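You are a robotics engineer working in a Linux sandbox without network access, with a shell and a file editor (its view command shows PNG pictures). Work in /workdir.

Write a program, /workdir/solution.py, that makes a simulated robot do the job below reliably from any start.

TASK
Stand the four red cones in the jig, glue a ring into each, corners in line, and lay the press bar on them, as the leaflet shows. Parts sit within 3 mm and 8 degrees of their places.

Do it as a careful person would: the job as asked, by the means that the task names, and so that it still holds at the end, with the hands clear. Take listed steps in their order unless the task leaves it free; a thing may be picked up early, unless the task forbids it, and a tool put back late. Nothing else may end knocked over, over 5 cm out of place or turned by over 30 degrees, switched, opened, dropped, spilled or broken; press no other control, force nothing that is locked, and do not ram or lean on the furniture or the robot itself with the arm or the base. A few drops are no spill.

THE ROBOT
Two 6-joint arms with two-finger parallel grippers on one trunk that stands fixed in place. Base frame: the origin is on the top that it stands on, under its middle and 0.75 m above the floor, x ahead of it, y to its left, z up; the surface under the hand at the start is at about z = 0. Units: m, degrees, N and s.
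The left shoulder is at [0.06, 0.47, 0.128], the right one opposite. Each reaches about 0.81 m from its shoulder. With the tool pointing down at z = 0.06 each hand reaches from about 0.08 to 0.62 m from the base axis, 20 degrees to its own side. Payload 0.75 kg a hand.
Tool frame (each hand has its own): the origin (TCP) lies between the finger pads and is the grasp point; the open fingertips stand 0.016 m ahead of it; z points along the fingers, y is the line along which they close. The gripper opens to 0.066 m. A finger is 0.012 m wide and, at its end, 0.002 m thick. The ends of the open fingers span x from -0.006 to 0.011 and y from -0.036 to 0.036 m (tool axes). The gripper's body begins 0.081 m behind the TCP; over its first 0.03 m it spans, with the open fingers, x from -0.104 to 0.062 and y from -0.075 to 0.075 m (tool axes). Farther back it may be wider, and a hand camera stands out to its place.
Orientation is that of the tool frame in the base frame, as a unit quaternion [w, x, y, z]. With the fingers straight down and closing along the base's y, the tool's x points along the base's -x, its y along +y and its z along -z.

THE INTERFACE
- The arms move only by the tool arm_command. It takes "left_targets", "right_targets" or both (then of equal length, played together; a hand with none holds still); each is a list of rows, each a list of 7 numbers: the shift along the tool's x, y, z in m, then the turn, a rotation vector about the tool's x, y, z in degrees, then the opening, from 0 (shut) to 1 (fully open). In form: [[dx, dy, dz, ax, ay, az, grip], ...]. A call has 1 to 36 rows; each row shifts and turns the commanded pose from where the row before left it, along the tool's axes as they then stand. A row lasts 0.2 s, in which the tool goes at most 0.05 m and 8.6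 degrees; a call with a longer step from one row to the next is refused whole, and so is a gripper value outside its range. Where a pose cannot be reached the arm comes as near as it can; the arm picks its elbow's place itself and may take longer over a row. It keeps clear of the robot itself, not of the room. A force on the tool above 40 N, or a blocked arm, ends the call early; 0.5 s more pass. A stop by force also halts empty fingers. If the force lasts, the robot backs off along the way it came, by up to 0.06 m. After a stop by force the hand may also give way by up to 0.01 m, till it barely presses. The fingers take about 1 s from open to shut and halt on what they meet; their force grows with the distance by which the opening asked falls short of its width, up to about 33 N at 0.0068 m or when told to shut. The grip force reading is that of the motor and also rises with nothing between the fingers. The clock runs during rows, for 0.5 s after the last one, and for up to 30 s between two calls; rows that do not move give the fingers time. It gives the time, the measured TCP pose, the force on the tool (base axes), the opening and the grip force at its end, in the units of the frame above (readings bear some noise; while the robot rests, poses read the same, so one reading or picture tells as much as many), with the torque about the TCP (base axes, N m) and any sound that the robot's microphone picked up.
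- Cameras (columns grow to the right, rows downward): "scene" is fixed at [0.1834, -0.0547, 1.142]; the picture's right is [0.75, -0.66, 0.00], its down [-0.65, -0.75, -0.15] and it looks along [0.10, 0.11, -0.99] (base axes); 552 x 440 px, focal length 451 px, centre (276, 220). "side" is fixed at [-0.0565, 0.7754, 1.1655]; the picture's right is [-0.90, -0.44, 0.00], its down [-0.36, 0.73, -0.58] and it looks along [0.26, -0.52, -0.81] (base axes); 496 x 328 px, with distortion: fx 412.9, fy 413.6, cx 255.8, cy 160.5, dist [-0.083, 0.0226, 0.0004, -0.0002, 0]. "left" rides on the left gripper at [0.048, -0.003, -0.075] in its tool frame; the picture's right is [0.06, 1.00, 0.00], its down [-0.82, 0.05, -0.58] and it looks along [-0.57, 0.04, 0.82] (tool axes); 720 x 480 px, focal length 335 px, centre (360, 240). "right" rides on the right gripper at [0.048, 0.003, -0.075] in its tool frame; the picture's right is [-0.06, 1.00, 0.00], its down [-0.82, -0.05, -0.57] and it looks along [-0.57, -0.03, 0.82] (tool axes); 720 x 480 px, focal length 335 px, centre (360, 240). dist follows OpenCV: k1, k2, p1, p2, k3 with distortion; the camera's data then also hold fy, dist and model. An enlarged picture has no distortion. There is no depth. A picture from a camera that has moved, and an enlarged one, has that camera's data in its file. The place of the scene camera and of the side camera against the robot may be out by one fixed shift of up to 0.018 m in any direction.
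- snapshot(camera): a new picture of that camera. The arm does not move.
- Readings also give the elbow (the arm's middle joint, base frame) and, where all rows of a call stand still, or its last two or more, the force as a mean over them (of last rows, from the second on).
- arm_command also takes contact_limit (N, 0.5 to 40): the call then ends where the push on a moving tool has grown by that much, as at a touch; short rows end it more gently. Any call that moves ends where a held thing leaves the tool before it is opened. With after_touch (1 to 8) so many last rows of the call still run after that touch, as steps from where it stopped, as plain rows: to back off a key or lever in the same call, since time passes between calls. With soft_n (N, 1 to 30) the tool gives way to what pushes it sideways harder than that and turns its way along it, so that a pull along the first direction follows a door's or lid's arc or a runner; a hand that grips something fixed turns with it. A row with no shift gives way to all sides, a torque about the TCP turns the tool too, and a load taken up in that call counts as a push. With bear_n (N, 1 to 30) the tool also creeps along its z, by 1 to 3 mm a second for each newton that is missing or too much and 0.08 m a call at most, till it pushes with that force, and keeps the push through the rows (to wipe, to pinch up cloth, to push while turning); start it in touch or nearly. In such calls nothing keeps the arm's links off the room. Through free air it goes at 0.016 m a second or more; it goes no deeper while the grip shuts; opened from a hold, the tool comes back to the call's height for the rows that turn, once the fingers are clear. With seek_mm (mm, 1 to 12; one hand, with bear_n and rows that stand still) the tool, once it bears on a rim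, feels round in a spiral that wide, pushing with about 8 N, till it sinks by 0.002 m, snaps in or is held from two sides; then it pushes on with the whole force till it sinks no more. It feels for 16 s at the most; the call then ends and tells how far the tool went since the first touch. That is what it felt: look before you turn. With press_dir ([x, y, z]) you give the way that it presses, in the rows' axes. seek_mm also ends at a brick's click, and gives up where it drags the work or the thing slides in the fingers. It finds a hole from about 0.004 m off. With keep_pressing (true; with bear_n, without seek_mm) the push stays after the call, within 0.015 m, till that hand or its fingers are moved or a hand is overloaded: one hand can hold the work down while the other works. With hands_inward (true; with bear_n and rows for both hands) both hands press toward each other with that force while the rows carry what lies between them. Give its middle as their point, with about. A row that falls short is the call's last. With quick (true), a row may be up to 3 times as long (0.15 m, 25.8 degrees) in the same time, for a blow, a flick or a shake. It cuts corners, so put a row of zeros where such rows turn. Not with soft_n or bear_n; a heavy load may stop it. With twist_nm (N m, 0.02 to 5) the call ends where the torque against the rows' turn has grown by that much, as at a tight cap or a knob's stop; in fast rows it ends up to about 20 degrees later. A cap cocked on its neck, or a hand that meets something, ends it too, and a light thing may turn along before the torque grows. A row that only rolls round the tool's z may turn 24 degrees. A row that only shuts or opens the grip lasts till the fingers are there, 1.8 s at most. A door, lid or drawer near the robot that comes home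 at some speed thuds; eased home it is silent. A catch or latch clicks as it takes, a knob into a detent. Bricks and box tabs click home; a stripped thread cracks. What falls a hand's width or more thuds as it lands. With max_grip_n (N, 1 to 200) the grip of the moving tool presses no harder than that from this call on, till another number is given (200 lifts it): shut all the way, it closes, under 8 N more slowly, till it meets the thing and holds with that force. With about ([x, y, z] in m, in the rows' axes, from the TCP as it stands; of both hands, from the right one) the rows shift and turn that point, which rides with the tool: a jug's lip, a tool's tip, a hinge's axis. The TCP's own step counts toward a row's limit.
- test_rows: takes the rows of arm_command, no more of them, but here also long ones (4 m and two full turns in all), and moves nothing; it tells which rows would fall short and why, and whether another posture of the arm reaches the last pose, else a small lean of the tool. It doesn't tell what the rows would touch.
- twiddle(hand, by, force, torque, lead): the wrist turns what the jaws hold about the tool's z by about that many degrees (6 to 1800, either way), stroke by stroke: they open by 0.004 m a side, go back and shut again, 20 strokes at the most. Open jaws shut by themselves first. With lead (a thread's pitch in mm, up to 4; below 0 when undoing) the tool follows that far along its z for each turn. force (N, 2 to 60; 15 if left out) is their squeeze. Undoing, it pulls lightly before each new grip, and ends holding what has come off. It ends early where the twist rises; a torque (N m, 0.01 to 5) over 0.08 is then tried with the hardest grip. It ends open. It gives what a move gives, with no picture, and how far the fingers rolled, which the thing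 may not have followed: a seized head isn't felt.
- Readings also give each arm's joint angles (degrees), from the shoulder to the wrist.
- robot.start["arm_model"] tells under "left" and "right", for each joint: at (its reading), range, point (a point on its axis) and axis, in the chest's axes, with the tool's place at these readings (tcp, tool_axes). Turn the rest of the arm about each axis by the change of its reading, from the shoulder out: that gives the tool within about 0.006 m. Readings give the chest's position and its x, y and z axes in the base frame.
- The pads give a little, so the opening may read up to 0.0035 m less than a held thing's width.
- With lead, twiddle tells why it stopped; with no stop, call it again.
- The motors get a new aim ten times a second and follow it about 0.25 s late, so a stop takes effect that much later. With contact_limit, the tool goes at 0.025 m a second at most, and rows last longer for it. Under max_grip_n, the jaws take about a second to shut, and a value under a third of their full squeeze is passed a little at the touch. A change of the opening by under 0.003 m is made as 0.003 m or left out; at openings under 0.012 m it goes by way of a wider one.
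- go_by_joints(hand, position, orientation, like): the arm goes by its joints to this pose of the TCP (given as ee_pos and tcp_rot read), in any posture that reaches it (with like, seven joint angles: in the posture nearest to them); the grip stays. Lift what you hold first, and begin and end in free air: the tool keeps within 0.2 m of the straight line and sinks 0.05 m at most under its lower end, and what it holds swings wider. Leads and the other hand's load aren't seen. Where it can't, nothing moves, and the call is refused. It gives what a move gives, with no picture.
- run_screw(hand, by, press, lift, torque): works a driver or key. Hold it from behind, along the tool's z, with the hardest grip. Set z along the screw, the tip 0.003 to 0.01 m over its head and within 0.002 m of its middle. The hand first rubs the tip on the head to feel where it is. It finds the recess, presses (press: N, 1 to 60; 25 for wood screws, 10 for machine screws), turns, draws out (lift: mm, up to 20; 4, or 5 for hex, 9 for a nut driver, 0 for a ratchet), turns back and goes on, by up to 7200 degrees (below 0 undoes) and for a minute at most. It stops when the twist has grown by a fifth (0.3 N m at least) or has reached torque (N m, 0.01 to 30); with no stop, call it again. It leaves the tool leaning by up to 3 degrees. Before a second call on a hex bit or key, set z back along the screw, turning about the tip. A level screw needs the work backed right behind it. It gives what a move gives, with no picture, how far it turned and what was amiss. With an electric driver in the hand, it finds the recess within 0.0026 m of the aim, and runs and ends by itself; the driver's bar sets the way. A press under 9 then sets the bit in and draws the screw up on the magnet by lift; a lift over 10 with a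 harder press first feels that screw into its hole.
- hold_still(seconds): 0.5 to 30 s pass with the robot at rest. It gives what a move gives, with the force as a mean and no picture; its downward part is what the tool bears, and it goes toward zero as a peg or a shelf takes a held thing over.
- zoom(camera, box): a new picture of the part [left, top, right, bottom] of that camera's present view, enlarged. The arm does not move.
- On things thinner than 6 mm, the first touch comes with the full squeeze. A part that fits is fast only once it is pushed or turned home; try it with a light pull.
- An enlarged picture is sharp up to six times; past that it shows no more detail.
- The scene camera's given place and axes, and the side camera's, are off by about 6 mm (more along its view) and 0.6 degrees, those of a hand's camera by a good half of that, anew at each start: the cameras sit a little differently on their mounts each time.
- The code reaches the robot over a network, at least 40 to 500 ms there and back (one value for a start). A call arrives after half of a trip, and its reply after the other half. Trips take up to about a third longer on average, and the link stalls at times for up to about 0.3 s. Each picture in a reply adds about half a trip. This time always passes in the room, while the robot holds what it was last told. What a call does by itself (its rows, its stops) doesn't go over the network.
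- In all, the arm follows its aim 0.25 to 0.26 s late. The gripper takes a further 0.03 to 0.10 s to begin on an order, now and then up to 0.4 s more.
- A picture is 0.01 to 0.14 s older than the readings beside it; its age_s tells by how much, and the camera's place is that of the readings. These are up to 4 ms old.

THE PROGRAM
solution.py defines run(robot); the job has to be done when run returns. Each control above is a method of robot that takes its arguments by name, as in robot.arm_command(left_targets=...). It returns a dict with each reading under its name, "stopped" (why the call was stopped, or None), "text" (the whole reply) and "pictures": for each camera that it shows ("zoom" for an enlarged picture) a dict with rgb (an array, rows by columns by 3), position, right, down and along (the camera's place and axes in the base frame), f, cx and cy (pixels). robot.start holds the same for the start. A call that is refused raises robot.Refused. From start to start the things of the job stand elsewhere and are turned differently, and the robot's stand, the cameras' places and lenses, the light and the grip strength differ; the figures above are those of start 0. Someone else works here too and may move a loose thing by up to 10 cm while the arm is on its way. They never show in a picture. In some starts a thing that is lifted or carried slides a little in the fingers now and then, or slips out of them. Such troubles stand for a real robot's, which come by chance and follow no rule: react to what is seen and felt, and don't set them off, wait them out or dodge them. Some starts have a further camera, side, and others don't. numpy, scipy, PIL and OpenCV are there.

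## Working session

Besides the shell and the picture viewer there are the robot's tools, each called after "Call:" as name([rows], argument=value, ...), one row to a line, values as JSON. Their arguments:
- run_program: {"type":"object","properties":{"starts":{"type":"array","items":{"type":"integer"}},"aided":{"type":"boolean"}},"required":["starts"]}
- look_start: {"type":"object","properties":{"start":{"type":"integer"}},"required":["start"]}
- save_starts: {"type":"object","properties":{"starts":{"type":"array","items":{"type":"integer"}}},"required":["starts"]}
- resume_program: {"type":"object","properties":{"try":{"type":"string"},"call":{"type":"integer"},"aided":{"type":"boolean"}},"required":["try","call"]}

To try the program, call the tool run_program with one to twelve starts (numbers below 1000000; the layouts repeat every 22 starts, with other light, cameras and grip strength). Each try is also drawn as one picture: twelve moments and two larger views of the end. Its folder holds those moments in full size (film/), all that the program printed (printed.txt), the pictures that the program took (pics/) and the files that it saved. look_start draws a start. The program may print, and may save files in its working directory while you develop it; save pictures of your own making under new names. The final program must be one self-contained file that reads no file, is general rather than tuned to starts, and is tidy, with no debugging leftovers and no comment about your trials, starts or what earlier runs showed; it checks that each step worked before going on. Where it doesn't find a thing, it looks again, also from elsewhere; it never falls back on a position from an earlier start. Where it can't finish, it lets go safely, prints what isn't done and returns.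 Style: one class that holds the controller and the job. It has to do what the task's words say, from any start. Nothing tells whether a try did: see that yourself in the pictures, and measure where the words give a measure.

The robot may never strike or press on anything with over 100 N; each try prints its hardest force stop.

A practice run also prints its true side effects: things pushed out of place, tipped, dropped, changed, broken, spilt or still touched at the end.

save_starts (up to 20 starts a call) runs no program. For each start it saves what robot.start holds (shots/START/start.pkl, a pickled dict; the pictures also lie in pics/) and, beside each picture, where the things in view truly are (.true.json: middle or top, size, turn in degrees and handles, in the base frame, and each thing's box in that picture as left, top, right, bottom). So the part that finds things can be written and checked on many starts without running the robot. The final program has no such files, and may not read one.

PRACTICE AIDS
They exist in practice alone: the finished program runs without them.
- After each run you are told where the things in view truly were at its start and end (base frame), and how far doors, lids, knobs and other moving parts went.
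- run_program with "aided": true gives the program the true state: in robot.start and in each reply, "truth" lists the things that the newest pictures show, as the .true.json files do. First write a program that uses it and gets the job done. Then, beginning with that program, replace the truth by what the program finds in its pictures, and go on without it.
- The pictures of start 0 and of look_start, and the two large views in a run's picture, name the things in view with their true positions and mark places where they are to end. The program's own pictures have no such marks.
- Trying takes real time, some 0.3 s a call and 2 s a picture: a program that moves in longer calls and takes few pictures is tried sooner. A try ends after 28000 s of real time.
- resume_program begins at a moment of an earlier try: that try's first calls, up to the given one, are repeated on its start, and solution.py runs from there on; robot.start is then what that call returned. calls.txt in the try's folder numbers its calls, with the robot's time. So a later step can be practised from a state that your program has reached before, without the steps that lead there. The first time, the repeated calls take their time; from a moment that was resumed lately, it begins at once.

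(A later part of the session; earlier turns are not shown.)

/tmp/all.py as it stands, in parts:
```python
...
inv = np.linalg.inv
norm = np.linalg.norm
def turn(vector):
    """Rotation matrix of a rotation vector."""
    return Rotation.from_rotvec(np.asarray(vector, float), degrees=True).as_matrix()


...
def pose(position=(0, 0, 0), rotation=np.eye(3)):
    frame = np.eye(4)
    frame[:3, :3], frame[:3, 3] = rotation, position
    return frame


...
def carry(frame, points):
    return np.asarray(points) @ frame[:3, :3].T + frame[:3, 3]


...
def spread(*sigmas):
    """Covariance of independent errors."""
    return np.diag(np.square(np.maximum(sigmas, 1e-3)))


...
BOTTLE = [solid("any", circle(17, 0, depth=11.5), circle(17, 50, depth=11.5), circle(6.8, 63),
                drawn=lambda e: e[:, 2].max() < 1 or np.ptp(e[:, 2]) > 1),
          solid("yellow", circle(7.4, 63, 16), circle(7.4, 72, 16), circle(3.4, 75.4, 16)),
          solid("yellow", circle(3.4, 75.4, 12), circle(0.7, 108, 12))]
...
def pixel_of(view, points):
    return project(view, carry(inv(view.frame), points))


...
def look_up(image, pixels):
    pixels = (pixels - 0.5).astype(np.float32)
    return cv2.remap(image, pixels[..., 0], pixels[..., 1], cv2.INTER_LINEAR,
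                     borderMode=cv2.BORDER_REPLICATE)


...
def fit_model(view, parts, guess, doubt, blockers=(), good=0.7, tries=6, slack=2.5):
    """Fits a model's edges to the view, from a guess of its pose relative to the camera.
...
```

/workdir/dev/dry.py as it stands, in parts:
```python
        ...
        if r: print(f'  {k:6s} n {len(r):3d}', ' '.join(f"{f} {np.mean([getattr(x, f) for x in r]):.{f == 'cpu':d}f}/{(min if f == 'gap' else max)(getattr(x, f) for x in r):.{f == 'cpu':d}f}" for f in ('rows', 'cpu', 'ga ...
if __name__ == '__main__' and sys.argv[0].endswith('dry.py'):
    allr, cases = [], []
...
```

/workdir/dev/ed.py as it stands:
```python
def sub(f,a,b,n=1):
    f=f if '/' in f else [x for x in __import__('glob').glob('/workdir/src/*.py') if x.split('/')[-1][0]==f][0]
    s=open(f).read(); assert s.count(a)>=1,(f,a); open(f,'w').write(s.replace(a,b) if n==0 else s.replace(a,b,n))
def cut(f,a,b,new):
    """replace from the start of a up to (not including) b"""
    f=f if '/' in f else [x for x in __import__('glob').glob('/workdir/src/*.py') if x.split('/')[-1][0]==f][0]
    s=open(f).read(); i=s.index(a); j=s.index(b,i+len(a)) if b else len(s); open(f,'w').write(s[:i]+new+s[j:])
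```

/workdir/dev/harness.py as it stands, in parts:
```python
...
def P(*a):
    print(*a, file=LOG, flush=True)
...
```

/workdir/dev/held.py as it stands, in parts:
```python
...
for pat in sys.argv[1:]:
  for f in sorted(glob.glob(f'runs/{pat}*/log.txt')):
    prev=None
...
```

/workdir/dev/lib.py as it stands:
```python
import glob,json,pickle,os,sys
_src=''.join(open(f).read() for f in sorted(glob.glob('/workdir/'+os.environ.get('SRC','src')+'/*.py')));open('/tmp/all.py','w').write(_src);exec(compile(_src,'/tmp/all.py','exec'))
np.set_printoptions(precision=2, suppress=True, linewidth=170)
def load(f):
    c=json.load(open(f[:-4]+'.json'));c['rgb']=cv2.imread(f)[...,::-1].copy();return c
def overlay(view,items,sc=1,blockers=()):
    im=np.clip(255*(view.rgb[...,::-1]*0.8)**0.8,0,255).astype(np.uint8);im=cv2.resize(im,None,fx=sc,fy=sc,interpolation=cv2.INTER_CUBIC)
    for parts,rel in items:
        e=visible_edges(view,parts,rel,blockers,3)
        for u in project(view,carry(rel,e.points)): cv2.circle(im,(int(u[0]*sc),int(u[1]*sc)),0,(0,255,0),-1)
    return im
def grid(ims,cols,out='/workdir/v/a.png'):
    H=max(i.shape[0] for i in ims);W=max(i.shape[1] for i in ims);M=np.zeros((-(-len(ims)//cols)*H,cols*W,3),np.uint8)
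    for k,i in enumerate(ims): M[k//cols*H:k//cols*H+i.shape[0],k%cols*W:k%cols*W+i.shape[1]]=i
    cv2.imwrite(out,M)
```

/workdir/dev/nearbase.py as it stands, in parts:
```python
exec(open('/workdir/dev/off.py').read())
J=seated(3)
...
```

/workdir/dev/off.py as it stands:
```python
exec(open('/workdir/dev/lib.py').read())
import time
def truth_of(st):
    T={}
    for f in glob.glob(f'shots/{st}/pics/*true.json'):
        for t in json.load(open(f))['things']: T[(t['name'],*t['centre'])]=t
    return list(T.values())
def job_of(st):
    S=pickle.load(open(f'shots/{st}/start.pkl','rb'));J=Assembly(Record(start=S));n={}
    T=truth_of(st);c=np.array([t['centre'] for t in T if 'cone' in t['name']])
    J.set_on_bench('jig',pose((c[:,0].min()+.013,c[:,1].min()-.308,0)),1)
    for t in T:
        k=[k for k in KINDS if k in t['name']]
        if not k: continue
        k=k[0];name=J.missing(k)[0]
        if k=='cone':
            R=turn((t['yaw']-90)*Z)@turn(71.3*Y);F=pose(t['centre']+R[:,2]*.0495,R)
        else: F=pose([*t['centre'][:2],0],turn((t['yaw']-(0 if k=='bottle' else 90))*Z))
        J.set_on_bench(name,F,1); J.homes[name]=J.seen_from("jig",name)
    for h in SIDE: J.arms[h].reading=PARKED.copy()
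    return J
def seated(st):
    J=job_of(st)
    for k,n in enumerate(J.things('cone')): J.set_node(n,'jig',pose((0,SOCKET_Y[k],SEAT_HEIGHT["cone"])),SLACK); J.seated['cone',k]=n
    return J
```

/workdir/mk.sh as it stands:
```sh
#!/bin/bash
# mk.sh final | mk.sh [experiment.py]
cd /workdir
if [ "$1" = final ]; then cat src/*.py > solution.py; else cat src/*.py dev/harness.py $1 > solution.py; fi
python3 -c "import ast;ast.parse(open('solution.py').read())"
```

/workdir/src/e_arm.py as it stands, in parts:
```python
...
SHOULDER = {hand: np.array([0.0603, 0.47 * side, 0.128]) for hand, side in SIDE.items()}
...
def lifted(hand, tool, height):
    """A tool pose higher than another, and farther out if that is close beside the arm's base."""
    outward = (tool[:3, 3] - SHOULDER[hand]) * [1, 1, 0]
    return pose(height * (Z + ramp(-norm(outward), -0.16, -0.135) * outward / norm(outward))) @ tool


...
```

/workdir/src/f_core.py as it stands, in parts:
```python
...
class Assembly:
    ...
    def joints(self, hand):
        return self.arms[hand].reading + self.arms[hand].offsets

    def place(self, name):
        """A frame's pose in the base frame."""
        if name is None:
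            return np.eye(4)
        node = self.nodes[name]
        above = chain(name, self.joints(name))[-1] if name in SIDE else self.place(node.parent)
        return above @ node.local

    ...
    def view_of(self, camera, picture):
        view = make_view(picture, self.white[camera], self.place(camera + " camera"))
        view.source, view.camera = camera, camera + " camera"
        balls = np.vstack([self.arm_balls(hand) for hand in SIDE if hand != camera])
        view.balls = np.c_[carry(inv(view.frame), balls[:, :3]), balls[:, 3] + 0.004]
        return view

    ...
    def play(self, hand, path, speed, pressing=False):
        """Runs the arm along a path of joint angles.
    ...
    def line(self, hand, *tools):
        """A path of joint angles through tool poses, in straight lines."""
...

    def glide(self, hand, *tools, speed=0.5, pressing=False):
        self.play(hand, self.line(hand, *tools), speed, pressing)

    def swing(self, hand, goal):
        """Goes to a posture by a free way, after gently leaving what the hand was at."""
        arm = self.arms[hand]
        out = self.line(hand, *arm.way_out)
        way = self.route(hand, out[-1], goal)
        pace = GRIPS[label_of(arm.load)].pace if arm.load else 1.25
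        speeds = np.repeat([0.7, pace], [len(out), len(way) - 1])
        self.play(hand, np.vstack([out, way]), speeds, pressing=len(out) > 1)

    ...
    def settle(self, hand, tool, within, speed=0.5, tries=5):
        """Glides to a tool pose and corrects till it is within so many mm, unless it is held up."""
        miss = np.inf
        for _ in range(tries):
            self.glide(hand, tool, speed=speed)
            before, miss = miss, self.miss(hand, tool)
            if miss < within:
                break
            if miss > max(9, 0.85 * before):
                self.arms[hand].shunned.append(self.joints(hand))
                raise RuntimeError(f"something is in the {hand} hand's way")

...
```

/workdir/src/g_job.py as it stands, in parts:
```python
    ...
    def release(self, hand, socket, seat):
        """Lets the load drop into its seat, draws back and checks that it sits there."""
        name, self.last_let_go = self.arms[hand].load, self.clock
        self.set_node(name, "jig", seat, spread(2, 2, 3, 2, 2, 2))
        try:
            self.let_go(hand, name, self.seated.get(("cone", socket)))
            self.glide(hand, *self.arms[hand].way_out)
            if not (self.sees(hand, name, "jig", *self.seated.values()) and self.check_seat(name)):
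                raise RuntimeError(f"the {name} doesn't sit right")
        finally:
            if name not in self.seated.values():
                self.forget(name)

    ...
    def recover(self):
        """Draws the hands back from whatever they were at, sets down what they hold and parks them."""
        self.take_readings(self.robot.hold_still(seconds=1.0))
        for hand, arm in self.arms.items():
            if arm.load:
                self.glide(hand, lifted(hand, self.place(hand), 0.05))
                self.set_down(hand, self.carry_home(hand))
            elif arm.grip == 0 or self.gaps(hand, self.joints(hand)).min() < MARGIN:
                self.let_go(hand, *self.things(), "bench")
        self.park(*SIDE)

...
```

View /workdir/v/a.png

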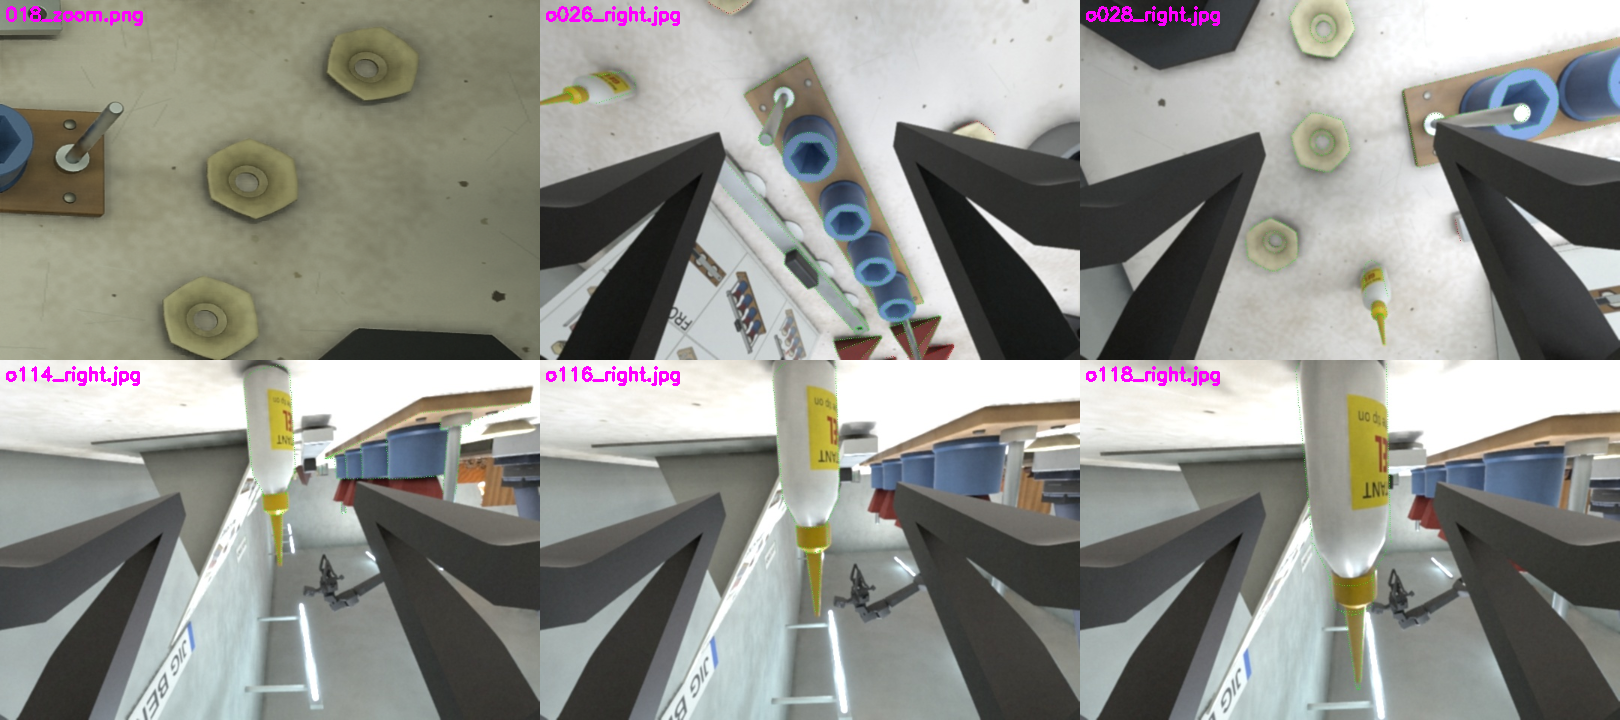

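```bash
cd /workdir && ./mk.sh
```

```text
(no output)
```

Call:
run_program(starts=[51,52,53,54,55,56,57,58,59,60,61,62])

```text
start 51: the program ran to its end; ended at 644 s after 353 calls; force stops 0; side effects: none; picture: runs/056_start51/film.png
truly, at the start (base frame, m): red cone middle [0.22, 0.284, 0.018], turned 95.0 degrees; cream ring middle [0.48, -0.334, 0.008], turned -136.0 degrees; red cone middle [0.22, 0.396, 0.018], turned 86.0 degrees; cream ring middle [0.364, -0.354, 0.008], turned 49.0 degrees; red cone middle [0.35, 0.286, 0.018], turned 84.0 degrees; cream ring middle [0.163, -0.356, 0.008], turned -71.0 degrees; red cone middle [0.35, 0.394, 0.018], turned 93.0 degrees; cream ring middle [0.081, -0.122, 0.008], turned 34.0 degrees; press bar middle [0.347, -0.03, 0.024], turned -87.0 degrees; gel glue bottle middle [0.466, -0.22, 0.054], turned -53.0 degrees; brown roof middle [0.273, 0.756, 0.05], turned -60.0 degrees
truly, at the end (base frame, m): red cone middle [0.233, 0.12, 0.067], turned 90.0 degrees; cream ring middle [0.233, -0.079, 0.109], turned -91.0 degrees; red cone middle [0.233, -0.08, 0.067], turned -30.0 degrees; cream ring middle [0.233, 0.121, 0.109], turned 91.0 degrees; red cone middle [0.233, 0.02, 0.067], turned -30.0 degrees; cream ring middle [0.234, -0.179, 0.109], turned -31.0 degrees; red cone middle [0.233, -0.18, 0.067], turned -30.0 degrees; cream ring middle [0.233, 0.02, 0.109], turned 90.0 degrees; press bar middle [0.232, -0.03, 0.141], turned -90.0 degrees
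Trouble: the ring 3 slipped out of the fingers

start 52: the program ran to its end; ended at 660 s after 333 calls; force stops 0; side effects: none; picture: runs/056_start52/film.png
truly, at the start (base frame, m): red cone middle [0.27, 0.284, 0.018], turned 95.0 degrees; cream ring middle [0.05, -0.282, 0.008], turned 156.0 degrees; red cone middle [0.27, 0.396, 0.018], turned 86.0 degrees; cream ring middle [0.186, -0.378, 0.008], turned 74.0 degrees; red cone middle [0.4, 0.286, 0.018], turned 84.0 degrees; cream ring middle [0.083, -0.131, 0.008], turned 151.0 degrees; red cone middle [0.4, 0.394, 0.018], turned 93.0 degrees; cream ring middle [0.522, -0.343, 0.008], turned 0.0 degrees; press bar middle [0.409, -0.02, 0.024], turned -99.0 degrees; gel glue bottle middle [0.364, -0.342, 0.054], turned -78.0 degrees; brown roof middle [0.323, 0.756, 0.05], turned -60.0 degrees
truly, at the end (base frame, m): red cone middle [0.283, 0.12, 0.067], turned 90.0 degrees; cream ring middle [0.283, -0.08, 0.109], turned 30.0 degrees; red cone middle [0.283, 0.02, 0.067], turned -30.0 degrees; cream ring middle [0.282, -0.179, 0.109], turned 149.0 degrees; red cone middle [0.283, -0.08, 0.067], turned -30.0 degrees; cream ring middle [0.283, 0.02, 0.109], turned 90.0 degrees; red cone middle [0.283, -0.18, 0.067], turned 30.0 degrees; cream ring middle [0.284, 0.12, 0.109], turned 30.0 degrees; press bar middle [0.284, -0.03, 0.141], turned -90.0 degrees; gel glue bottle middle [0.368, -0.34, 0.054], turned -88.0 degrees

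start 53: the program ran to its end; ended at 661 s after 326 calls; force stops 0; side effects: none; picture: runs/056_start53/film.png
truly, at the start (base frame, m): red cone middle [0.22, 0.234, 0.018], turned 95.0 degrees; cream ring middle [0.066, -0.149, 0.008], turned -115.0 degrees; red cone middle [0.22, 0.346, 0.018], turned 86.0 degrees; cream ring middle [0.466, -0.49, 0.008], turned 99.0 degrees; red cone middle [0.35, 0.236, 0.018], turned 84.0 degrees; cream ring middle [0.302, -0.534, 0.008], turned 170.0 degrees; red cone middle [0.35, 0.344, 0.018], turned 93.0 degrees; cream ring middle [0.289, -0.391, 0.008], turned -11.0 degrees; press bar middle [0.342, -0.057, 0.024], turned -83.0 degrees; gel glue bottle middle [0.382, -0.362, 0.054], turned -117.0 degrees; brown roof middle [0.273, 0.706, 0.05], turned -60.0 degrees; grey battlement middle [0.178, 0.725, 0.029], turned -90.0 degrees
truly, at the end (base frame, m): red cone middle [0.233, -0.13, 0.067], turned -30.0 degrees; cream ring middle [0.233, -0.23, 0.109], turned -150.0 degrees; red cone middle [0.233, -0.03, 0.067], turned -30.0 degrees; cream ring middle [0.233, 0.07, 0.109], turned 89.0 degrees; red cone middle [0.233, 0.07, 0.067], turned 90.0 degrees; cream ring middle [0.233, -0.031, 0.109], turned -150.0 degrees; red cone middle [0.233, -0.23, 0.067], turned 30.0 degrees; cream ring middle [0.233, -0.13, 0.109], turned -30.0 degrees; press bar middle [0.233, -0.081, 0.141], turned -90.0 degrees; gel glue bottle middle [0.383, -0.364, 0.054], turned -127.0 degrees; brown roof middle [0.273, 0.706, 0.05], turned -60.0 degrees

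start 54: the program ran to its end; ended at 688 s after 380 calls; force stops 0; side effects: none; picture: runs/056_start54/film.png
truly, at the start (base frame, m): red cone middle [0.27, 0.284, 0.018], turned 95.0 degrees; cream ring middle [0.171, -0.193, 0.008], turned 38.0 degrees; red cone middle [0.27, 0.396, 0.018], turned 86.0 degrees; cream ring middle [0.167, -0.361, 0.008], turned 169.0 degrees; red cone middle [0.4, 0.286, 0.018], turned 84.0 degrees; cream ring middle [0.265, -0.348, 0.008], turned 116.0 degrees; red cone middle [0.4, 0.394, 0.018], turned 93.0 degrees; cream ring middle [0.2, -0.513, 0.008], turned -111.0 degrees; press bar middle [0.385, -0.014, 0.024], turned -91.0 degrees; gel glue bottle middle [0.404, -0.346, 0.054], turned -104.0 degrees; brown roof middle [0.323, 0.756, 0.05], turned -60.0 degrees
truly, at the end (base frame, m): red cone middle [0.283, 0.12, 0.067], turned 90.0 degrees; cream ring middle [0.282, 0.021, 0.109], turned 31.0 degrees; red cone middle [0.283, 0.02, 0.067], turned -30.0 degrees; cream ring middle [0.282, -0.08, 0.109], turned -151.0 degrees; red cone middle [0.283, -0.08, 0.067], turned -30.0 degrees; cream ring middle [0.283, 0.12, 0.109], turned 90.0 degrees; red cone middle [0.283, -0.18, 0.067], turned 30.0 degrees; cream ring middle [0.284, -0.18, 0.109], turned -31.0 degrees; press bar middle [0.283, -0.03, 0.142], turned -90.0 degrees; gel glue bottle middle [0.409, -0.347, 0.054], turned -121.0 degrees
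Trouble: neither hand has a way to take the ring 4
Trouble: neither hand has a way to take the ring 4

start 55: the program ran to its end; ended at 680 s after 339 calls; force stops 0; side effects: none; picture: runs/056_start55/film.png
truly, at the start (base frame, m): red cone middle [0.27, 0.284, 0.018], turned 95.0 degrees; cream ring middle [0.175, 0.004, 0.008], turned -75.0 degrees; red cone middle [0.27, 0.396, 0.018], turned 86.0 degrees; cream ring middle [0.283, -0.444, 0.008], turned 128.0 degrees; red cone middle [0.4, 0.286, 0.018], turned 84.0 degrees; cream ring middle [0.434, -0.365, 0.008], turned 8.0 degrees; red cone middle [0.4, 0.394, 0.018], turned 93.0 degrees; cream ring middle [0.228, -0.336, 0.008], turned 105.0 degrees; press bar middle [0.398, -0.008, 0.024], turned -96.0 degrees; gel glue bottle middle [0.356, -0.274, 0.054], turned -108.0 degrees
truly, at the end (base frame, m): red cone middle [0.283, 0.12, 0.067], turned 90.0 degrees; cream ring middle [0.284, -0.18, 0.109], turned 149.0 degrees; red cone middle [0.283, -0.08, 0.067], turned -30.0 degrees; cream ring middle [0.282, 0.021, 0.109], turned 150.0 degrees; red cone middle [0.283, 0.02, 0.067], turned -30.0 degrees; cream ring middle [0.283, 0.12, 0.109], turned 30.0 degrees; red cone middle [0.283, -0.18, 0.067], turned 30.0 degrees; cream ring middle [0.283, -0.08, 0.109], turned 90.0 degrees; press bar middle [0.283, -0.031, 0.142], turned -90.0 degrees; gel glue bottle middle [0.358, -0.273, 0.054], turned -104.0 degrees

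start 56: the program ran to its end; ended at 650 s after 335 calls; force stops 0; side effects: none; picture: runs/056_start56/film.png
truly, at the start (base frame, m): red cone middle [0.22, 0.234, 0.018], turned 95.0 degrees; cream ring middle [0.082, -0.233, 0.008], turned -175.0 degrees; red cone middle [0.22, 0.346, 0.018], turned 86.0 degrees; cream ring middle [0.213, -0.491, 0.008], turned 170.0 degrees; red cone middle [0.35, 0.236, 0.018], turned 84.0 degrees; cream ring middle [0.322, -0.376, 0.008], turned 120.0 degrees; red cone middle [0.35, 0.344, 0.018], turned 93.0 degrees; cream ring middle [0.433, -0.465, 0.008], turned 38.0 degrees; press bar middle [0.348, -0.058, 0.024], turned -91.0 degrees; brown roof middle [0.273, 0.706, 0.05], turned -60.0 degrees; gel glue bottle middle [0.476, -0.293, 0.054], turned -106.0 degrees; brown roof middle [0.273, 0.818, 0.05], turned -60.0 degrees
truly, at the end (base frame, m): red cone middle [0.233, 0.07, 0.067], turned 90.0 degrees; cream ring middle [0.233, -0.13, 0.109], turned 149.0 degrees; red cone middle [0.233, -0.03, 0.067], turned -30.0 degrees; cream ring middle [0.233, -0.23, 0.109], turned -90.0 degrees; red cone middle [0.233, -0.13, 0.067], turned -30.0 degrees; cream ring middle [0.233, -0.03, 0.109], turned 150.0 degrees; red cone middle [0.233, -0.23, 0.067], turned 30.0 degrees; cream ring middle [0.233, 0.07, 0.109], turned 90.0 degrees; press bar middle [0.234, -0.081, 0.141], turned -90.0 degrees; brown roof middle [0.273, 0.706, 0.05], turned -60.0 degrees; gel glue bottle middle [0.479, -0.286, 0.054], turned -109.0 degrees

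start 57: the program ran to its end; ended at 581 s after 345 calls; force stops 0; side effects: none; picture: runs/056_start57/film.png
truly, at the start (base frame, m): red cone middle [0.27, 0.234, 0.018], turned 95.0 degrees; cream ring middle [0.182, -0.126, 0.008], turned -28.0 degrees; red cone middle [0.27, 0.346, 0.018], turned 86.0 degrees; cream ring middle [0.244, -0.487, 0.008], turned 3.0 degrees; red cone middle [0.4, 0.236, 0.018], turned 84.0 degrees; cream ring middle [0.161, -0.285, 0.008], turned 155.0 degrees; red cone middle [0.4, 0.344, 0.018], turned 93.0 degrees; cream ring middle [0.314, -0.377, 0.008], turned -70.0 degrees; press bar middle [0.437, -0.079, 0.024], turned -88.0 degrees; gel glue bottle middle [0.409, -0.396, 0.054], turned -80.0 degrees
truly, at the end (base frame, m): red cone middle [0.283, 0.07, 0.067], turned 90.0 degrees; cream ring middle [0.283, -0.13, 0.109], turned -90.0 degrees; red cone middle [0.283, -0.03, 0.067], turned -30.0 degrees; cream ring middle [0.283, -0.229, 0.109], turned 89.0 degrees; red cone middle [0.283, -0.13, 0.067], turned -30.0 degrees; cream ring middle [0.283, -0.03, 0.109], turned 90.0 degrees; red cone middle [0.283, -0.23, 0.067], turned 30.0 degrees; cream ring middle [0.283, 0.07, 0.109], turned -31.0 degrees; press bar middle [0.284, -0.08, 0.141], turned -90.0 degrees; gel glue bottle middle [0.409, -0.395, 0.054], turned -69.0 degrees; brown roof middle [0.323, 0.706, 0.05], turned -60.0 degrees

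start 58: the program ran to its end; ended at 869 s after 370 calls; force stops 0; side effects: none; picture: runs/056_start58/film.png
truly, at the start (base frame, m): red cone middle [0.22, 0.234, 0.018], turned 95.0 degrees; cream ring middle [0.134, -0.154, 0.008], turned 19.0 degrees; red cone middle [0.22, 0.346, 0.018], turned 86.0 degrees; cream ring middle [0.298, -0.474, 0.008], turned -156.0 degrees; red cone middle [0.35, 0.236, 0.018], turned 84.0 degrees; cream ring middle [0.4, -0.43, 0.008], turned 87.0 degrees; red cone middle [0.35, 0.344, 0.018], turned 93.0 degrees; cream ring middle [0.296, -0.349, 0.008], turned 35.0 degrees; press bar middle [0.333, -0.058, 0.024], turned -89.0 degrees; gel glue bottle middle [0.405, -0.304, 0.054], turned -96.0 degrees
truly, at the end (base frame, m): red cone middle [0.233, 0.07, 0.067], turned 90.0 degrees; cream ring middle [0.232, -0.23, 0.109], turned -90.0 degrees; red cone middle [0.233, -0.03, 0.067], turned -30.0 degrees; cream ring middle [0.233, -0.031, 0.109], turned -90.0 degrees; red cone middle [0.233, -0.13, 0.067], turned -30.0 degrees; cream ring middle [0.233, 0.07, 0.109], turned 90.0 degrees; red cone middle [0.233, -0.23, 0.067], turned 30.0 degrees; cream ring middle [0.233, -0.13, 0.109], turned 30.0 degrees; press bar middle [0.233, -0.081, 0.141], turned -90.0 degrees; gel glue bottle middle [0.407, -0.304, 0.054], turned -136.0 degrees; brown roof middle [0.273, 0.706, 0.05], turned -60.0 degrees
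Trouble: the glue would be dry before the ring is in

start 59: the program ran to its end; ended at 507 s after 274 calls; force stops 0; side effects: gel glue is still touched; picture: runs/056_start59/film.png
truly, at the start (base frame, m): red cone middle [0.22, 0.334, 0.018], turned 95.0 degrees; cream ring middle [0.216, -0.335, 0.008], turned -80.0 degrees; red cone middle [0.22, 0.446, 0.018], turned 86.0 degrees; cream ring middle [0.02, -0.318, 0.008], turned -59.0 degrees; red cone middle [0.35, 0.336, 0.018], turned 84.0 degrees; cream ring middle [0.125, -0.12, 0.008], turned -112.0 degrees; red cone middle [0.35, 0.444, 0.018], turned 93.0 degrees; cream ring middle [0.41, -0.443, 0.008], turned -89.0 degrees; press bar middle [0.359, 0.036, 0.024], turned -91.0 degrees; gel glue bottle middle [0.372, -0.248, 0.054], turned -70.0 degrees
truly, at the end (base frame, m): red cone middle [0.233, 0.17, 0.067], turned 90.0 degrees; cream ring middle [0.216, -0.335, 0.008], turned -80.0 degrees; red cone middle [0.233, -0.03, 0.067], turned -30.0 degrees; cream ring middle [0.02, -0.318, 0.008], turned -59.0 degrees; red cone middle [0.233, 0.07, 0.067], turned -30.0 degrees; cream ring middle [0.125, -0.12, 0.008], turned -112.0 degrees; red cone middle [0.233, -0.13, 0.067], turned -30.0 degrees; cream ring middle [0.41, -0.443, 0.008], turned -89.0 degrees; press bar middle [0.359, 0.036, 0.024], turned -91.0 degrees; gel glue bottle middle [0.26, 0.192, 0.16], turned -139.0 degrees; leaflet middle [0.55, 0.056, 0.133], turned -96.0 degrees
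ight arm can't reach there
Trouble: the right arm can't reach there
Trouble: the right arm can't reach there
Trouble: the right arm can't reach there
Trouble: the right arm can't reach there
Trouble: the right arm can't reach there
Trouble: the right arm can't reach there
Trouble: the right arm can't reach there
Trouble: the right arm can't reach there
Trouble: the right arm can't reach there
Trouble: the right arm can't reach there
Trouble: the right arm can't reach there
Trouble: the right arm can't reach there
Trouble: the right arm can't reach there
Trouble: the right arm can't reach there
Trouble: the right arm can't reach there
Trouble: the right arm can't reach there
Trouble: the right arm can't reach there
Trouble: the right arm can't reach there
Trouble: the right arm can't reach there
Trouble: the right arm can't reach there
Trouble: the right arm can't reach there
Trouble: the right arm can't reach there
Trouble: the right arm can't reach there
Trouble: the right arm can't reach there
Trouble: the right arm can't reach there
Trouble: the right arm can't reach there
Trouble: the right arm can't reach there
Trouble: the right arm can't reach there
Trouble: the right arm can't reach there
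Trouble: the right arm can't reach there
Trouble: the right arm can't reach there
Trouble: the right arm can't reach there
Trouble: the right arm can't reach there
Trouble: the right arm can't reach there
Trouble: the right arm can't reach there
Trouble: the right arm can't reach there
Trouble: the right arm can't reach there
Trouble: the right arm can't reach there
Trouble: the right arm can't reach there
Trouble: the right arm can't reach there
Trouble: the right arm can't reach there
Trouble: the right arm can't reach there
Trouble: the right arm can't reach there
Trouble: the right arm can't reach there
Trouble: the right arm can't reach there
Trouble: the right arm can't reach there
Trouble: the right arm can't reach there
Trouble: the right arm can't reach there
Trouble: the right arm can't reach there
Trouble: the right arm can't reach there
Trouble: the right arm can't reach there
Trouble: the right arm can't reach there
Trouble: the right arm can't reach there
Trouble: the right arm can't reach there
Trouble: the right arm can't reach there
Trouble: the right arm can't reach there
Not done: glue a ring into cone 4
Not done: glue a ring into cone 3
Not done: glue a ring into cone 2
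Not done: glue a ring into cone 1
Not done: lay the press bar on the rings

start 60: the program ran to its end; ended at 674 s after 345 calls; force stops 0; side effects: none; picture: runs/056_start60/film.png
truly, at the start (base frame, m): red cone middle [0.27, 0.284, 0.018], turned 95.0 degrees; cream ring middle [0.27, -0.391, 0.008], turned -177.0 degrees; red cone middle [0.27, 0.396, 0.018], turned 86.0 degrees; cream ring middle [0.076, -0.324, 0.008], turned -23.0 degrees; red cone middle [0.4, 0.286, 0.018], turned 84.0 degrees; cream ring middle [0.426, -0.339, 0.008], turned -100.0 degrees; red cone middle [0.4, 0.394, 0.018], turned 93.0 degrees; cream ring middle [0.373, -0.535, 0.008], turned -29.0 degrees; press bar middle [0.403, -0.01, 0.024], turned 99.0 degrees; gel glue bottle middle [0.347, -0.366, 0.054], turned -127.0 degrees; brown roof middle [0.323, 0.756, 0.05], turned -60.0 degrees; grey battlement middle [0.228, 0.775, 0.029], turned -90.0 degrees
truly, at the end (base frame, m): red cone middle [0.283, 0.12, 0.067], turned 90.0 degrees; cream ring middle [0.283, 0.02, 0.109], turned -150.0 degrees; red cone middle [0.283, 0.02, 0.067], turned -30.0 degrees; cream ring middle [0.282, -0.18, 0.109], turned -31.0 degrees; red cone middle [0.283, -0.08, 0.067], turned -30.0 degrees; cream ring middle [0.283, 0.12, 0.109], turned -150.0 degrees; red cone middle [0.283, -0.18, 0.067], turned 30.0 degrees; cream ring middle [0.283, -0.08, 0.109], turned 30.0 degrees; press bar middle [0.283, -0.029, 0.141], turned 90.0 degrees; gel glue bottle middle [0.351, -0.364, 0.054], turned -127.0 degrees

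start 61: the program ran to its end; ended at 619 s after 354 calls; force stops 0; side effects: none; picture: runs/056_start61/film.png
truly, at the start (base frame, m): red cone middle [0.27, 0.284, 0.018], turned 95.0 degrees; cream ring middle [0.321, -0.366, 0.008], turned -118.0 degrees; red cone middle [0.27, 0.396, 0.018], turned 86.0 degrees; cream ring middle [0.332, -0.507, 0.008], turned 37.0 degrees; red cone middle [0.4, 0.286, 0.018], turned 84.0 degrees; cream ring middle [0.532, -0.336, 0.008], turned -104.0 degrees; red cone middle [0.4, 0.394, 0.018], turned 93.0 degrees; cream ring middle [0.165, -0.218, 0.008], turned -7.0 degrees; press bar middle [0.4, -0.009, 0.024], turned -91.0 degrees; gel glue bottle middle [0.44, -0.28, 0.054], turned -89.0 degrees; brown roof middle [0.323, 0.756, 0.05], turned -60.0 degrees
truly, at the end (base frame, m): red cone middle [0.283, 0.12, 0.067], turned 90.0 degrees; cream ring middle [0.283, 0.12, 0.109], turned -150.0 degrees; red cone middle [0.283, -0.08, 0.067], turned -30.0 degrees; cream ring middle [0.282, 0.021, 0.109], turned 89.0 degrees; red cone middle [0.283, 0.02, 0.067], turned -30.0 degrees; cream ring middle [0.283, -0.079, 0.109], turned -89.0 degrees; red cone middle [0.283, -0.18, 0.067], turned -30.0 degrees; cream ring middle [0.283, -0.18, 0.109], turned -90.0 degrees; press bar middle [0.282, -0.031, 0.141], turned -90.0 degrees; gel glue bottle middle [0.442, -0.281, 0.054], turned -80.0 degrees

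start 62: the program ran to its end; ended at 713 s after 339 calls; force stops 0; side effects: none; picture: runs/056_start62/film.png
truly, at the start (base frame, m): red cone middle [0.17, 0.234, 0.018], turned 95.0 degrees; cream ring middle [0.266, -0.38, 0.008], turned 164.0 degrees; red cone middle [0.17, 0.346, 0.018], turned 86.0 degrees; cream ring middle [0.182, -0.615, 0.008], turned 75.0 degrees; red cone middle [0.3, 0.236, 0.018], turned 84.0 degrees; cream ring middle [0.073, -0.135, 0.008], turned -108.0 degrees; red cone middle [0.3, 0.344, 0.018], turned 93.0 degrees; cream ring middle [0.014, -0.328, 0.008], turned -163.0 degrees; press bar middle [0.314, -0.072, 0.024], turned -92.0 degrees; gel glue bottle middle [0.337, -0.369, 0.054], turned -99.0 degrees; brown roof middle [0.223, 0.706, 0.05], turned -60.0 degrees; leaflet middle [0.503, -0.162, 0.133], turned -96.0 degrees
truly, at the end (base frame, m): red cone middle [0.183, 0.07, 0.067], turned -90.0 degrees; cream ring middle [0.183, 0.07, 0.109], turned -150.0 degrees; red cone middle [0.183, -0.03, 0.067], turned -30.0 degrees; cream ring middle [0.183, -0.03, 0.109], turned 90.0 degrees; red cone middle [0.183, -0.13, 0.067], turned -30.0 degrees; cream ring middle [0.183, -0.13, 0.109], turned 150.0 degrees; red cone middle [0.183, -0.23, 0.067], turned -30.0 degrees; cream ring middle [0.184, -0.23, 0.109], turned 152.0 degrees; press bar middle [0.183, -0.081, 0.141], turned -90.0 degrees; gel glue bottle middle [0.336, -0.363, 0.054], turned -105.0 degrees; brown roof middle [0.223, 0.706, 0.05], turned -60.0 degrees
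```

```bash
cd /workdir; ./lg 056_start59 210 | grep -v "CHECK\|offsets" | awk '/== pick \[.bottle/{p=1} p' | grep -v " bead " | head -70; ./lg 056_start59 210 | grep " bead " | tail -8
```

```text
[124 209s] == pick ['bottle']
[124 209s] grasp right bottle [375.63 -252.7 0.05] head 106 slant 68 on thing 68 at 48 tips 34 cpu 18.5
[124 209s] route 78 gap 10 cpu 0.5
[125 240s] l q [-0. -22. 82. -1. 112. 0.] dq [98.8 -27.6 -46.7 -61.1 38.3 -48.3] e [-0.06 -0.45 -0.37 -0.95 -0.37 0.28] flip [1 1 0 0 0 -1] mm [-0.4 -3.3 3.9] w 66.0
[125 240s] route 78 gap 30 cpu 0.0
[126 245s] r q [-4. 26. 113. 61. 86. -140.] dq [-3.5 48.4 30.9 60.2 -26.4 -139.6] e [0.53 0.4 0.88 -0.11 -0.81 0.98] flip [0 1 1 1 -1 0] mm [-4.7 3. -6.6] w 66.0
[127 245s] fit right jig sh 0.86 n 133 odd 0 d [0.3 0.1 0.2 -0.7 -0.4 2.5] local 
[127 245s] fit right bottle sh 0.87 n 116 odd 2 d [-0.1 0.1 -7.1 1.1 1.4 0.5] local 
[128 247s] r q [1. 24. 121. 70. 77. -144.] dq [4.3 -2.7 8.5 10. -8.6 -4.5] e [0.34 0.35 -0.4 -0.28 -0.14 0.04] flip [1 -1 0 0 0 0] mm [0.3 1.5 -1.8] w 66.0
[129 247s] fit right bottle sh 0.84 n 139 odd 0 d [-0. -0.1 -1.8 0.3 0.2 0.2] local 
[130 250s] r q [6. 30. 112. 65. 82. -143.] dq [5.7 6.1 -8.9 -5.6 5.2 1.] e [-0.5 0.09 0.29 0.23 0.12 -0.12] flip [0 1 -1 -1 1 1] mm [0.4 -2.5 -0.5] w 66.0
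[131 251s] r q [7. 30. 112. 64. 82. -143.] dq [0.5 -0.1 -0.3 -0.2 -0.1 0.1] e [0.08 0.08 -0.06 -0.12 0.09 -0.12] flip [0 -1 0 0 -1 0] mm [-0.6 0.3 -0.3] w 66.0
[132 251s] fit right bottle sh 0.73 n 145 odd 0 d [-0. -0.2 -0. 0.2 0.2 -0.1] local 
[133 255s] grip right 0 {'max_grip_n': 19} 0.0203 16.3
[134 256s] r q [7. 26. 112. 64. 84. -139.] dq [-0. -4.3 -0.2 -0.5 2. 4.1] e [0.15 0.31 0.18 0.24 0.14 -0.38] flip [0 0 0 0 1 0] mm [-1.6 1.1 -1.5] w 20.3
[134 256s] AT bottle [137.72 -115.93 20.37] rot [0.6 0.1 112.52] miss 2.8 F [0.1, 0.1, -4.4]
[135 256s] fit right bottle sh 0.77 n 127 odd 2 d [0.2 1.5 -0.3 0. -1.4 1.5] local [0.6 -111. -0. 41.8 -0.1 19.6] 
[135 256s] == lay_bead ['right', 3]
[135 256s] route 72 gap 22 cpu 0.2
[136 264s] r q [86. 42. 56. -60. 60. -77.] dq [78.7 15.4 -55.9 -124.3 -24.5 62.8] e [0.09 0.63 0.3 0.13 0.66 -0.5] flip [0 1 0 0 -1 0] mm [-0.3 -2. -9.6] w 20.3
[137 264s] fit right bottle sh 0.89 n 148 odd 0 d [0.1 -0.1 -0.1 -0.2 0. 0.] local [0.8 -111.1 -0. 41.9 -0.1 19.4] 
[138 264s] fit scene jig sh 0.96 n 154 odd 2 d [0.1 -0. 0. 0. 0.2 0.1] local 
[138 264s] fit scene cone 3 sh 1.00 n 33 odd 1 d [0.1 0. -0. 0.1 -0.3 -0.1] local [0. 0. -0. 0.1 149.8 116.5] 
[138 264s] fit scene cone 4 sh 1.00 n 41 odd 2 d [-0.1 0. -0. 0.3 0.3 0.4] local [-0.1 -0.1 -119.7 0.3 -50.4 116.6] 
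[139 267s] r q [84. 55. 33. -56. 63. -86.] dq [-1.2 13.8 -24. 4.1 3.4 -9.1] e [-0.26 -0.48 0.93 -0.25 -0.26 -0.24] flip [-1 0 0 1 1 -1] mm [2.9 -1.9 0.2] w 20.3
[139 267s] AT bottle [-10.12 20.82 8.48] rot [-147.12 -32.83 76.21] miss 3.9 F [-1.3, -13.4, -1.9]
[140 268s] r q [84. 56. 32. -56. 63. -85.] dq [0.3 0.5 -0.9 0.2 0.3 0.2] e [0.05 -0.02 0.28 -0.15 -0.21 0.72] flip [1 0 0 0 0 1] mm [-0.6 0.4 -1.1] w 20.3
[140 268s] AT bottle [-13.93 23.86 7.6] rot [-146.02 -32.95 76.12] miss 1.6 F [-0.4, -11.1, -1.0]
[141 268s] fit right cone 3 sh 0.94 n 32 odd 1 d [0.1 -0.2 -0.2 2.9 0.7 1.1] local [0. 0. -0.1 0. 149.9 116.5] 
[141 268s] fit right bottle sh 0.80 n 132 odd 0 d [-0.1 0. -0.4 -0.2 -0. 0.] local [1.1 -111.1 -0.3 41.9 -0.1 18.9] 
[142 268s] fit scene jig sh 0.85 n 105 odd 1 d [0. -0. 0. -0. 0.1 0.2] local 
[142 268s] fit scene cone 2 sh 0.96 n 52 odd 1 d [-0. -0.1 0. -0.2 0.2 -0.] local [0.1 0. -120. 0.2 49.8 116.4] 
[143 271s] r q [84. 58. 28. -55. 65. -88.] dq [-0.3 1.5 -3.3 0.7 1.4 -2.2] e [-0.07 0.73 -1.52 0.26 0.26 -0.88] flip [-1 0 0 0 0 -1] mm [0.9 1.4 0.8] w 20.3
[143 271s] AT bottle [-12.22 24.42 9.26] rot [-146.59 -33.16 76.15] miss 2.1 F [-1.4, -12.5, -1.2]
[144 272s] r q [85. 58. 29. -56. 65. -87.] dq [0.1 -0.8 1.6 -0.3 -0.3 0.9] e [0.2 1.06 -0.37 -0.24 0.02 0.07] flip [1 -1 1 -1 -1 1] mm [-1.8 1.7 -9.4] w 20.3
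[144 272s] AT bottle [-14.97 24.18 -0.95] rot [-147.11 -32.8 76.53] miss 10.2 F [1.2, 14.8, -1.2]
[144 272s] !! TROUBLE something is in the right hand's way
[144 272s] == recover []
[145 274s] !! TROUBLE the right arm can't reach there
[145 274s] == recover []
[146 276s] !! TROUBLE the right arm can't reach there
[146 276s] == recover []
[147 278s] !! TROUBLE the right arm can't reach there
[147 278s] == recover []
[148 280s] !! TROUBLE the right arm can't reach there
[148 280s] == recover []
[149 282s] !! TROUBLE the right arm can't reach there
[149 282s] == recover []
[150 283s] !! TROUBLE the right arm can't reach there
[150 283s] == recover []
[151 285s] !! TROUBLE the right arm can't reach there
[151 285s] == recover []
[152 287s] !! TROUBLE the right arm can't reach there
[152 287s] == recover []
[153 289s] !! TROUBLE the right arm can't reach there
[153 289s] == recover []
[154 291s] !! TROUBLE the right arm can't reach there
[154 291s] == recover []
[155 292s] !! TROUBLE the right arm can't reach there
[155 292s] == recover []
[156 294s] !! TROUBLE the right arm can't reach there
[156 294s] == recover []
[157 296s] !! TROUBLE the right arm can't reach there
[157 296s] == recover []
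[158 298s] !! TROUBLE the right arm can't reach there
[158 298s] == recover []
[159 300s] !! TROUBLE the right arm can't reach there
[159 300s] == recover []
[160 301s] !! TROUBLE the right arm can't reach there
[160 301s] == recover []
[124 209s] bead r s3 c332 az180 t45 h27 cpu 1.3
[124 209s] bead r s3 c430 az180 t55 h26 cpu 1.3
[124 209s] bead r s3 c536 az180 t55 h23 cpu 1.3
[124 209s] bead r s3 c651 az-150 t45 h30 cpu 1.0
[124 209s] bead r s3 c536 az180 t55 h23 cpu 1.2
[124 209s] bead r s3 c430 az180 t55 h26 cpu 1.1
[124 209s] bead r s3 c651 az-150 t45 h30 cpu 1.1
[135 256s] bead r s3 c320 az180 t55 h27 cpu 1.2
```

```bash
cd /workdir && ./lg 056_start58 170 | grep -E "grasp|TROUBLE|== |FOUND|FORGET|AGE|MISS right" | sed -n 14,70p; echo; ./lg 056_start54 170 | grep -E "grasp|TROUBLE|== put|FOUND|FORGET|AGE|MISS right" | tail -22
```

```text
[97 176s] grasp left cone 4 [258.1 246.12 33.47] head -174 slant 13 on thing 58 at -34 tips 12 cpu 0.4
[115 217s] == glue_ring [3]
[115 217s] grasp right ring 1 [398.04 -422.79 0.02] head 27 slant 15 on thing 15 at 27 tips 9 cpu 1.7
[115 217s] == pick ['bottle']
[115 217s] grasp right bottle [403.45 -297.93 0.06] head 63 slant 68 on thing 68 at 48 tips 34 cpu 23.2
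[126 272s] == lay_bead ['right', 3]
[139 306s] == set_down ['right']
[141 313s] == pick ['ring']
[141 313s] grasp right ring 1 [398.18 -422.19 0.01] head 87 slant 15 on thing 15 at 27 tips 9 cpu 1.2
[150 328s] AGE s3 28.5 needed 6
[155 340s] AGE s3 40.5 needed 0
[160 344s] == glue_ring [2]
[160 344s] grasp right ring 2 [295.56 -467.08 -0.01] head 25 slant 0 on thing 0 at 25 tips 9 cpu 1.2
[160 344s] == pick ['bottle']
[160 344s] grasp right bottle [403.15 -299.77 -0.] head 68 slant 68 on thing 68 at 48 tips 34 cpu 17.5
[169 383s] == lay_bead ['right', 2]
[174 398s] MISS right camera cone 4
[180 414s] == set_down ['right']
[182 420s] == pick ['ring']
[182 420s] grasp right ring 2 [295.59 -466.97 -0.01] head 25 slant 15 on thing 15 at 27 tips 9 cpu 1.7
[192 439s] AGE s2 31.7 needed 6
[194 446s] MISS right camera cone 4
[197 453s] AGE s2 45.7 needed 0
[202 456s] == glue_ring [1]
[202 456s] grasp right ring 3 [292.1 -343.18 0.01] head 156 slant 15 on thing 15 at 24 tips 9 cpu 1.4
[202 456s] == pick ['bottle']
[202 456s] grasp right bottle [404.71 -299.13 0.] head 68 slant 68 on thing 68 at 48 tips 34 cpu 11.3
[211 489s] == lay_bead ['right', 1]
[222 519s] == set_down ['right']
[225 526s] == pick ['ring']
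[225 526s] grasp right ring 3 [292.22 -342.87 0.01] head 96 slant 30 on thing 30 at 27 tips 9 cpu 1.6
[234 542s] AGE s1 30.2 needed 6
[236 548s] MISS right camera cone 4
[238 551s] MISS right camera cone 4
[238 551s] MISS right camera cone 3
[239 556s] AGE s1 43.6 needed 0
[243 559s] == glue_ring [0]
[243 559s] grasp right ring 4 [127.52 -148.66 -0.05] head 20 slant 15 on thing 15 at 24 tips 9 cpu 0.4
[243 559s] == pick ['bottle']
[243 559s] grasp right bottle [404.21 -299.14 0.] head 69 slant 68 on thing 68 at 48 tips 34 cpu 19.5
[253 602s] == lay_bead ['right', 0]
[267 636s] == set_down ['right']
[269 642s] == pick ['ring']
[269 642s] grasp right ring 4 [127.62 -148.58 -0.05] head 20 slant 15 on thing 15 at 24 tips 9 cpu 0.7
[273 652s] MISS right camera ring 4
[274 657s] FORGET ring 4
[276 657s] grasp right ring 4 [81.79 -64.08 -0.03] head -161 slant 15 on thing 15 at 27 tips 9 cpu 0.5
[284 670s] AGE s0 41.9 needed 6
[286 677s] MISS right camera cone 2
[286 677s] MISS right camera cone 4
[287 681s] AGE s0 53.1 needed 0
[287 681s] !! TROUBLE the glue would be dry before the ring is in
[287 681s] == recover []
[291 690s] == set_down ['right']
[295 703s] == glue_ring [0]
[295 703s] grasp right ring 4 [80.14 -61.15 0.] head 79 slant 15 on thing 15 at 27 tips 9 cpu 0.5
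[295 703s] == pick ['bottle']

[242 421s] MISS right camera cone 4
[244 424s] MISS right camera cone 4
[246 428s] AGE s1 33.5 needed 0
[251 431s] grasp right ring 4 [208.34 -515.17 -0.02] head -171 slant 28 on thing 28 at 23 tips 8 cpu 0.3
[251 431s] grasp right bottle [415.25 -348.06 -0.] head 56 slant 68 on thing 68 at 48 tips 34 cpu 17.8
[273 495s] grasp right ring 4 [208.14 -515.22 -0.02] head -171 slant 28 on thing 28 at 23 tips 8 cpu 0.5
[277 502s] MISS right camera ring 4
[278 506s] FORGET ring 4
[280 506s] !! TROUBLE neither hand has a way to take the ring 4
[284 511s] == put_back ['ring', 0]
[284 511s] !! TROUBLE neither hand has a way to take the ring 4
[286 517s] == put_back ['ring', 1]
[288 523s] grasp right ring 4 [181.49 -590.66 -0.02] head -142 slant 47 on thing 47 at 22 tips -15 cpu 0.8
[303 549s] grasp right ring 4 [207.54 -529.81 -0.] head 165 slant 15 on thing 15 at 24 tips 9 cpu 0.4
[305 553s] grasp right bottle [416.93 -346.76 0.] head 54 slant 68 on thing 68 at 48 tips 34 cpu 17.5
[316 593s] MISS right camera jig
[328 617s] grasp right ring 4 [207.41 -529.81 -0.] head 165 slant 15 on thing 15 at 24 tips 9 cpu 0.6
[337 629s] AGE s0 24.0 needed 6
[342 640s] AGE s0 35.3 needed 0
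[349 650s] grasp right bar [391.4 -13.51 0.03] head 89 slant 8 on thing 8 at 47 tips 29 cpu 0.1
[378 681s] MISS right camera ring 2
[378 681s] MISS right camera ring 3
```

```bash
cd /workdir && cat > /tmp/e7.py <<'EOF'
exec(open('/workdir/dev/ed.py').read())
sub('f','''            if miss > max(9, 0.85 * before):''','''            if before > 9 and miss > max(9, 0.85 * before):''')
sub('f','''    def glide(self, hand''','''    def retreat(self, hand, *tools):
        """A line that leads away from something; where that is out of reach, the shoulder lifts the arm."""
        try:
            return self.line(hand, *tools)
        except RuntimeError:
            reach = max(0.25, norm((self.place(hand)[:3, 3] - SHOULDER[hand])[:2]))
            return self.joints(hand) - np.outer(np.linspace(0, np.degrees(0.05 / reach), 6), np.eye(6)[1])

    def glide(self, hand''')
sub('f','''        out = self.line(hand, *arm.way_out)''','''        out = self.retreat(hand, *arm.way_out)''')
sub('g','''self.glide(hand, lifted(hand, self.place(hand), 0.05))
                self.set_down''','''self.play(hand, self.retreat(hand, lifted(hand, self.place(hand), 0.05)), 0.5)
                self.set_down''')
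sub('g','''            self.glide(hand, *self.arms[hand].way_out)''','''            self.play(hand, self.retreat(hand, *self.arms[hand].way_out), 0.5)''')
EOF
python3 /tmp/e7.py
cat > dev/label.py <<'EOF'
exec(open('/workdir/dev/off.py').read())
import re
YAW={51:-53,52:-78,53:-117,54:-104,55:-108,56:-106,57:-80,58:-96,59:-70,60:-127,61:-89,62:-99}
def case(st):
    d=f'runs/056_start{st}'; J=job_of(3); J.__dict__.update(pickle.load(open(sorted(glob.glob(d+'/cp_*prepare*'))[0],'rb')))
    n=int(re.findall(r'\[(\d+) \d+s\]\s+spot scene bottle',open(d+'/log.txt').read())[0])
    f=max(f for f in glob.glob(d+'/pics/*_zoom.png') if int(f.split('/')[-1][:3])<=n)
    return J,J.view_of('scene',load(f)),f
if __name__=='__main__':
  ims=[]
  for st in YAW:
    J,v,f=case(st); P=pose(J.place('bottle')[:3,3],turn(YAW[st]*Z))
    v.balls=np.zeros((0,4))
    fit=fit_model(v,BOTTLE,inv(v.frame)@P,spread(.1,.1,.1,4,4,.3)); P=v.frame@fit.relative
    th,z=np.meshgrid(np.radians(np.arange(-200,20,1.)),np.arange(60,-1,-.5))
    pts=np.dstack([17*np.cos(th),11.5*np.sin(th),z])/1000
    nrm=np.dstack([np.cos(th)/17,np.sin(th)/11.5,0*z])@P[:3,:3].T
    W=carry(P,pts); im=look_up(v.rgb,pixel_of(v,W))*(((v.frame[:3,3]-W)*nrm).sum(2)>0)[...,None]
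    im=cv2.resize((255*(im[...,::-1]*.8).clip(0,1)).astype(np.uint8),None,fx=2,fy=2)
    for a in (-150,-120,-90,-60,-30): im[:,2*(a+200)]=(255,0,0)
    for h in (10,20,30,40,50): im[4*(60-h)]=(255,0,0)
    ims.append(cv2.putText(im,f'{st} {fit.share:.2f}',(5,20),0,.6,(255,0,255),2))
  grid(ims,3)
EOF
OMP_NUM_THREADS=1 python3 dev/label.py
```

```text
Traceback (most recent call last):
  File "/workdir/dev/label.py", line 14, in <module>
    fit=fit_model(v,BOTTLE,inv(v.frame)@P,spread(.1,.1,.1,4,4,.3)); P=v.frame@fit.relative
                                                                              ^^^^^^^^^^^^
AttributeError: 'types.SimpleNamespace' object has no attribute 'relative'
```

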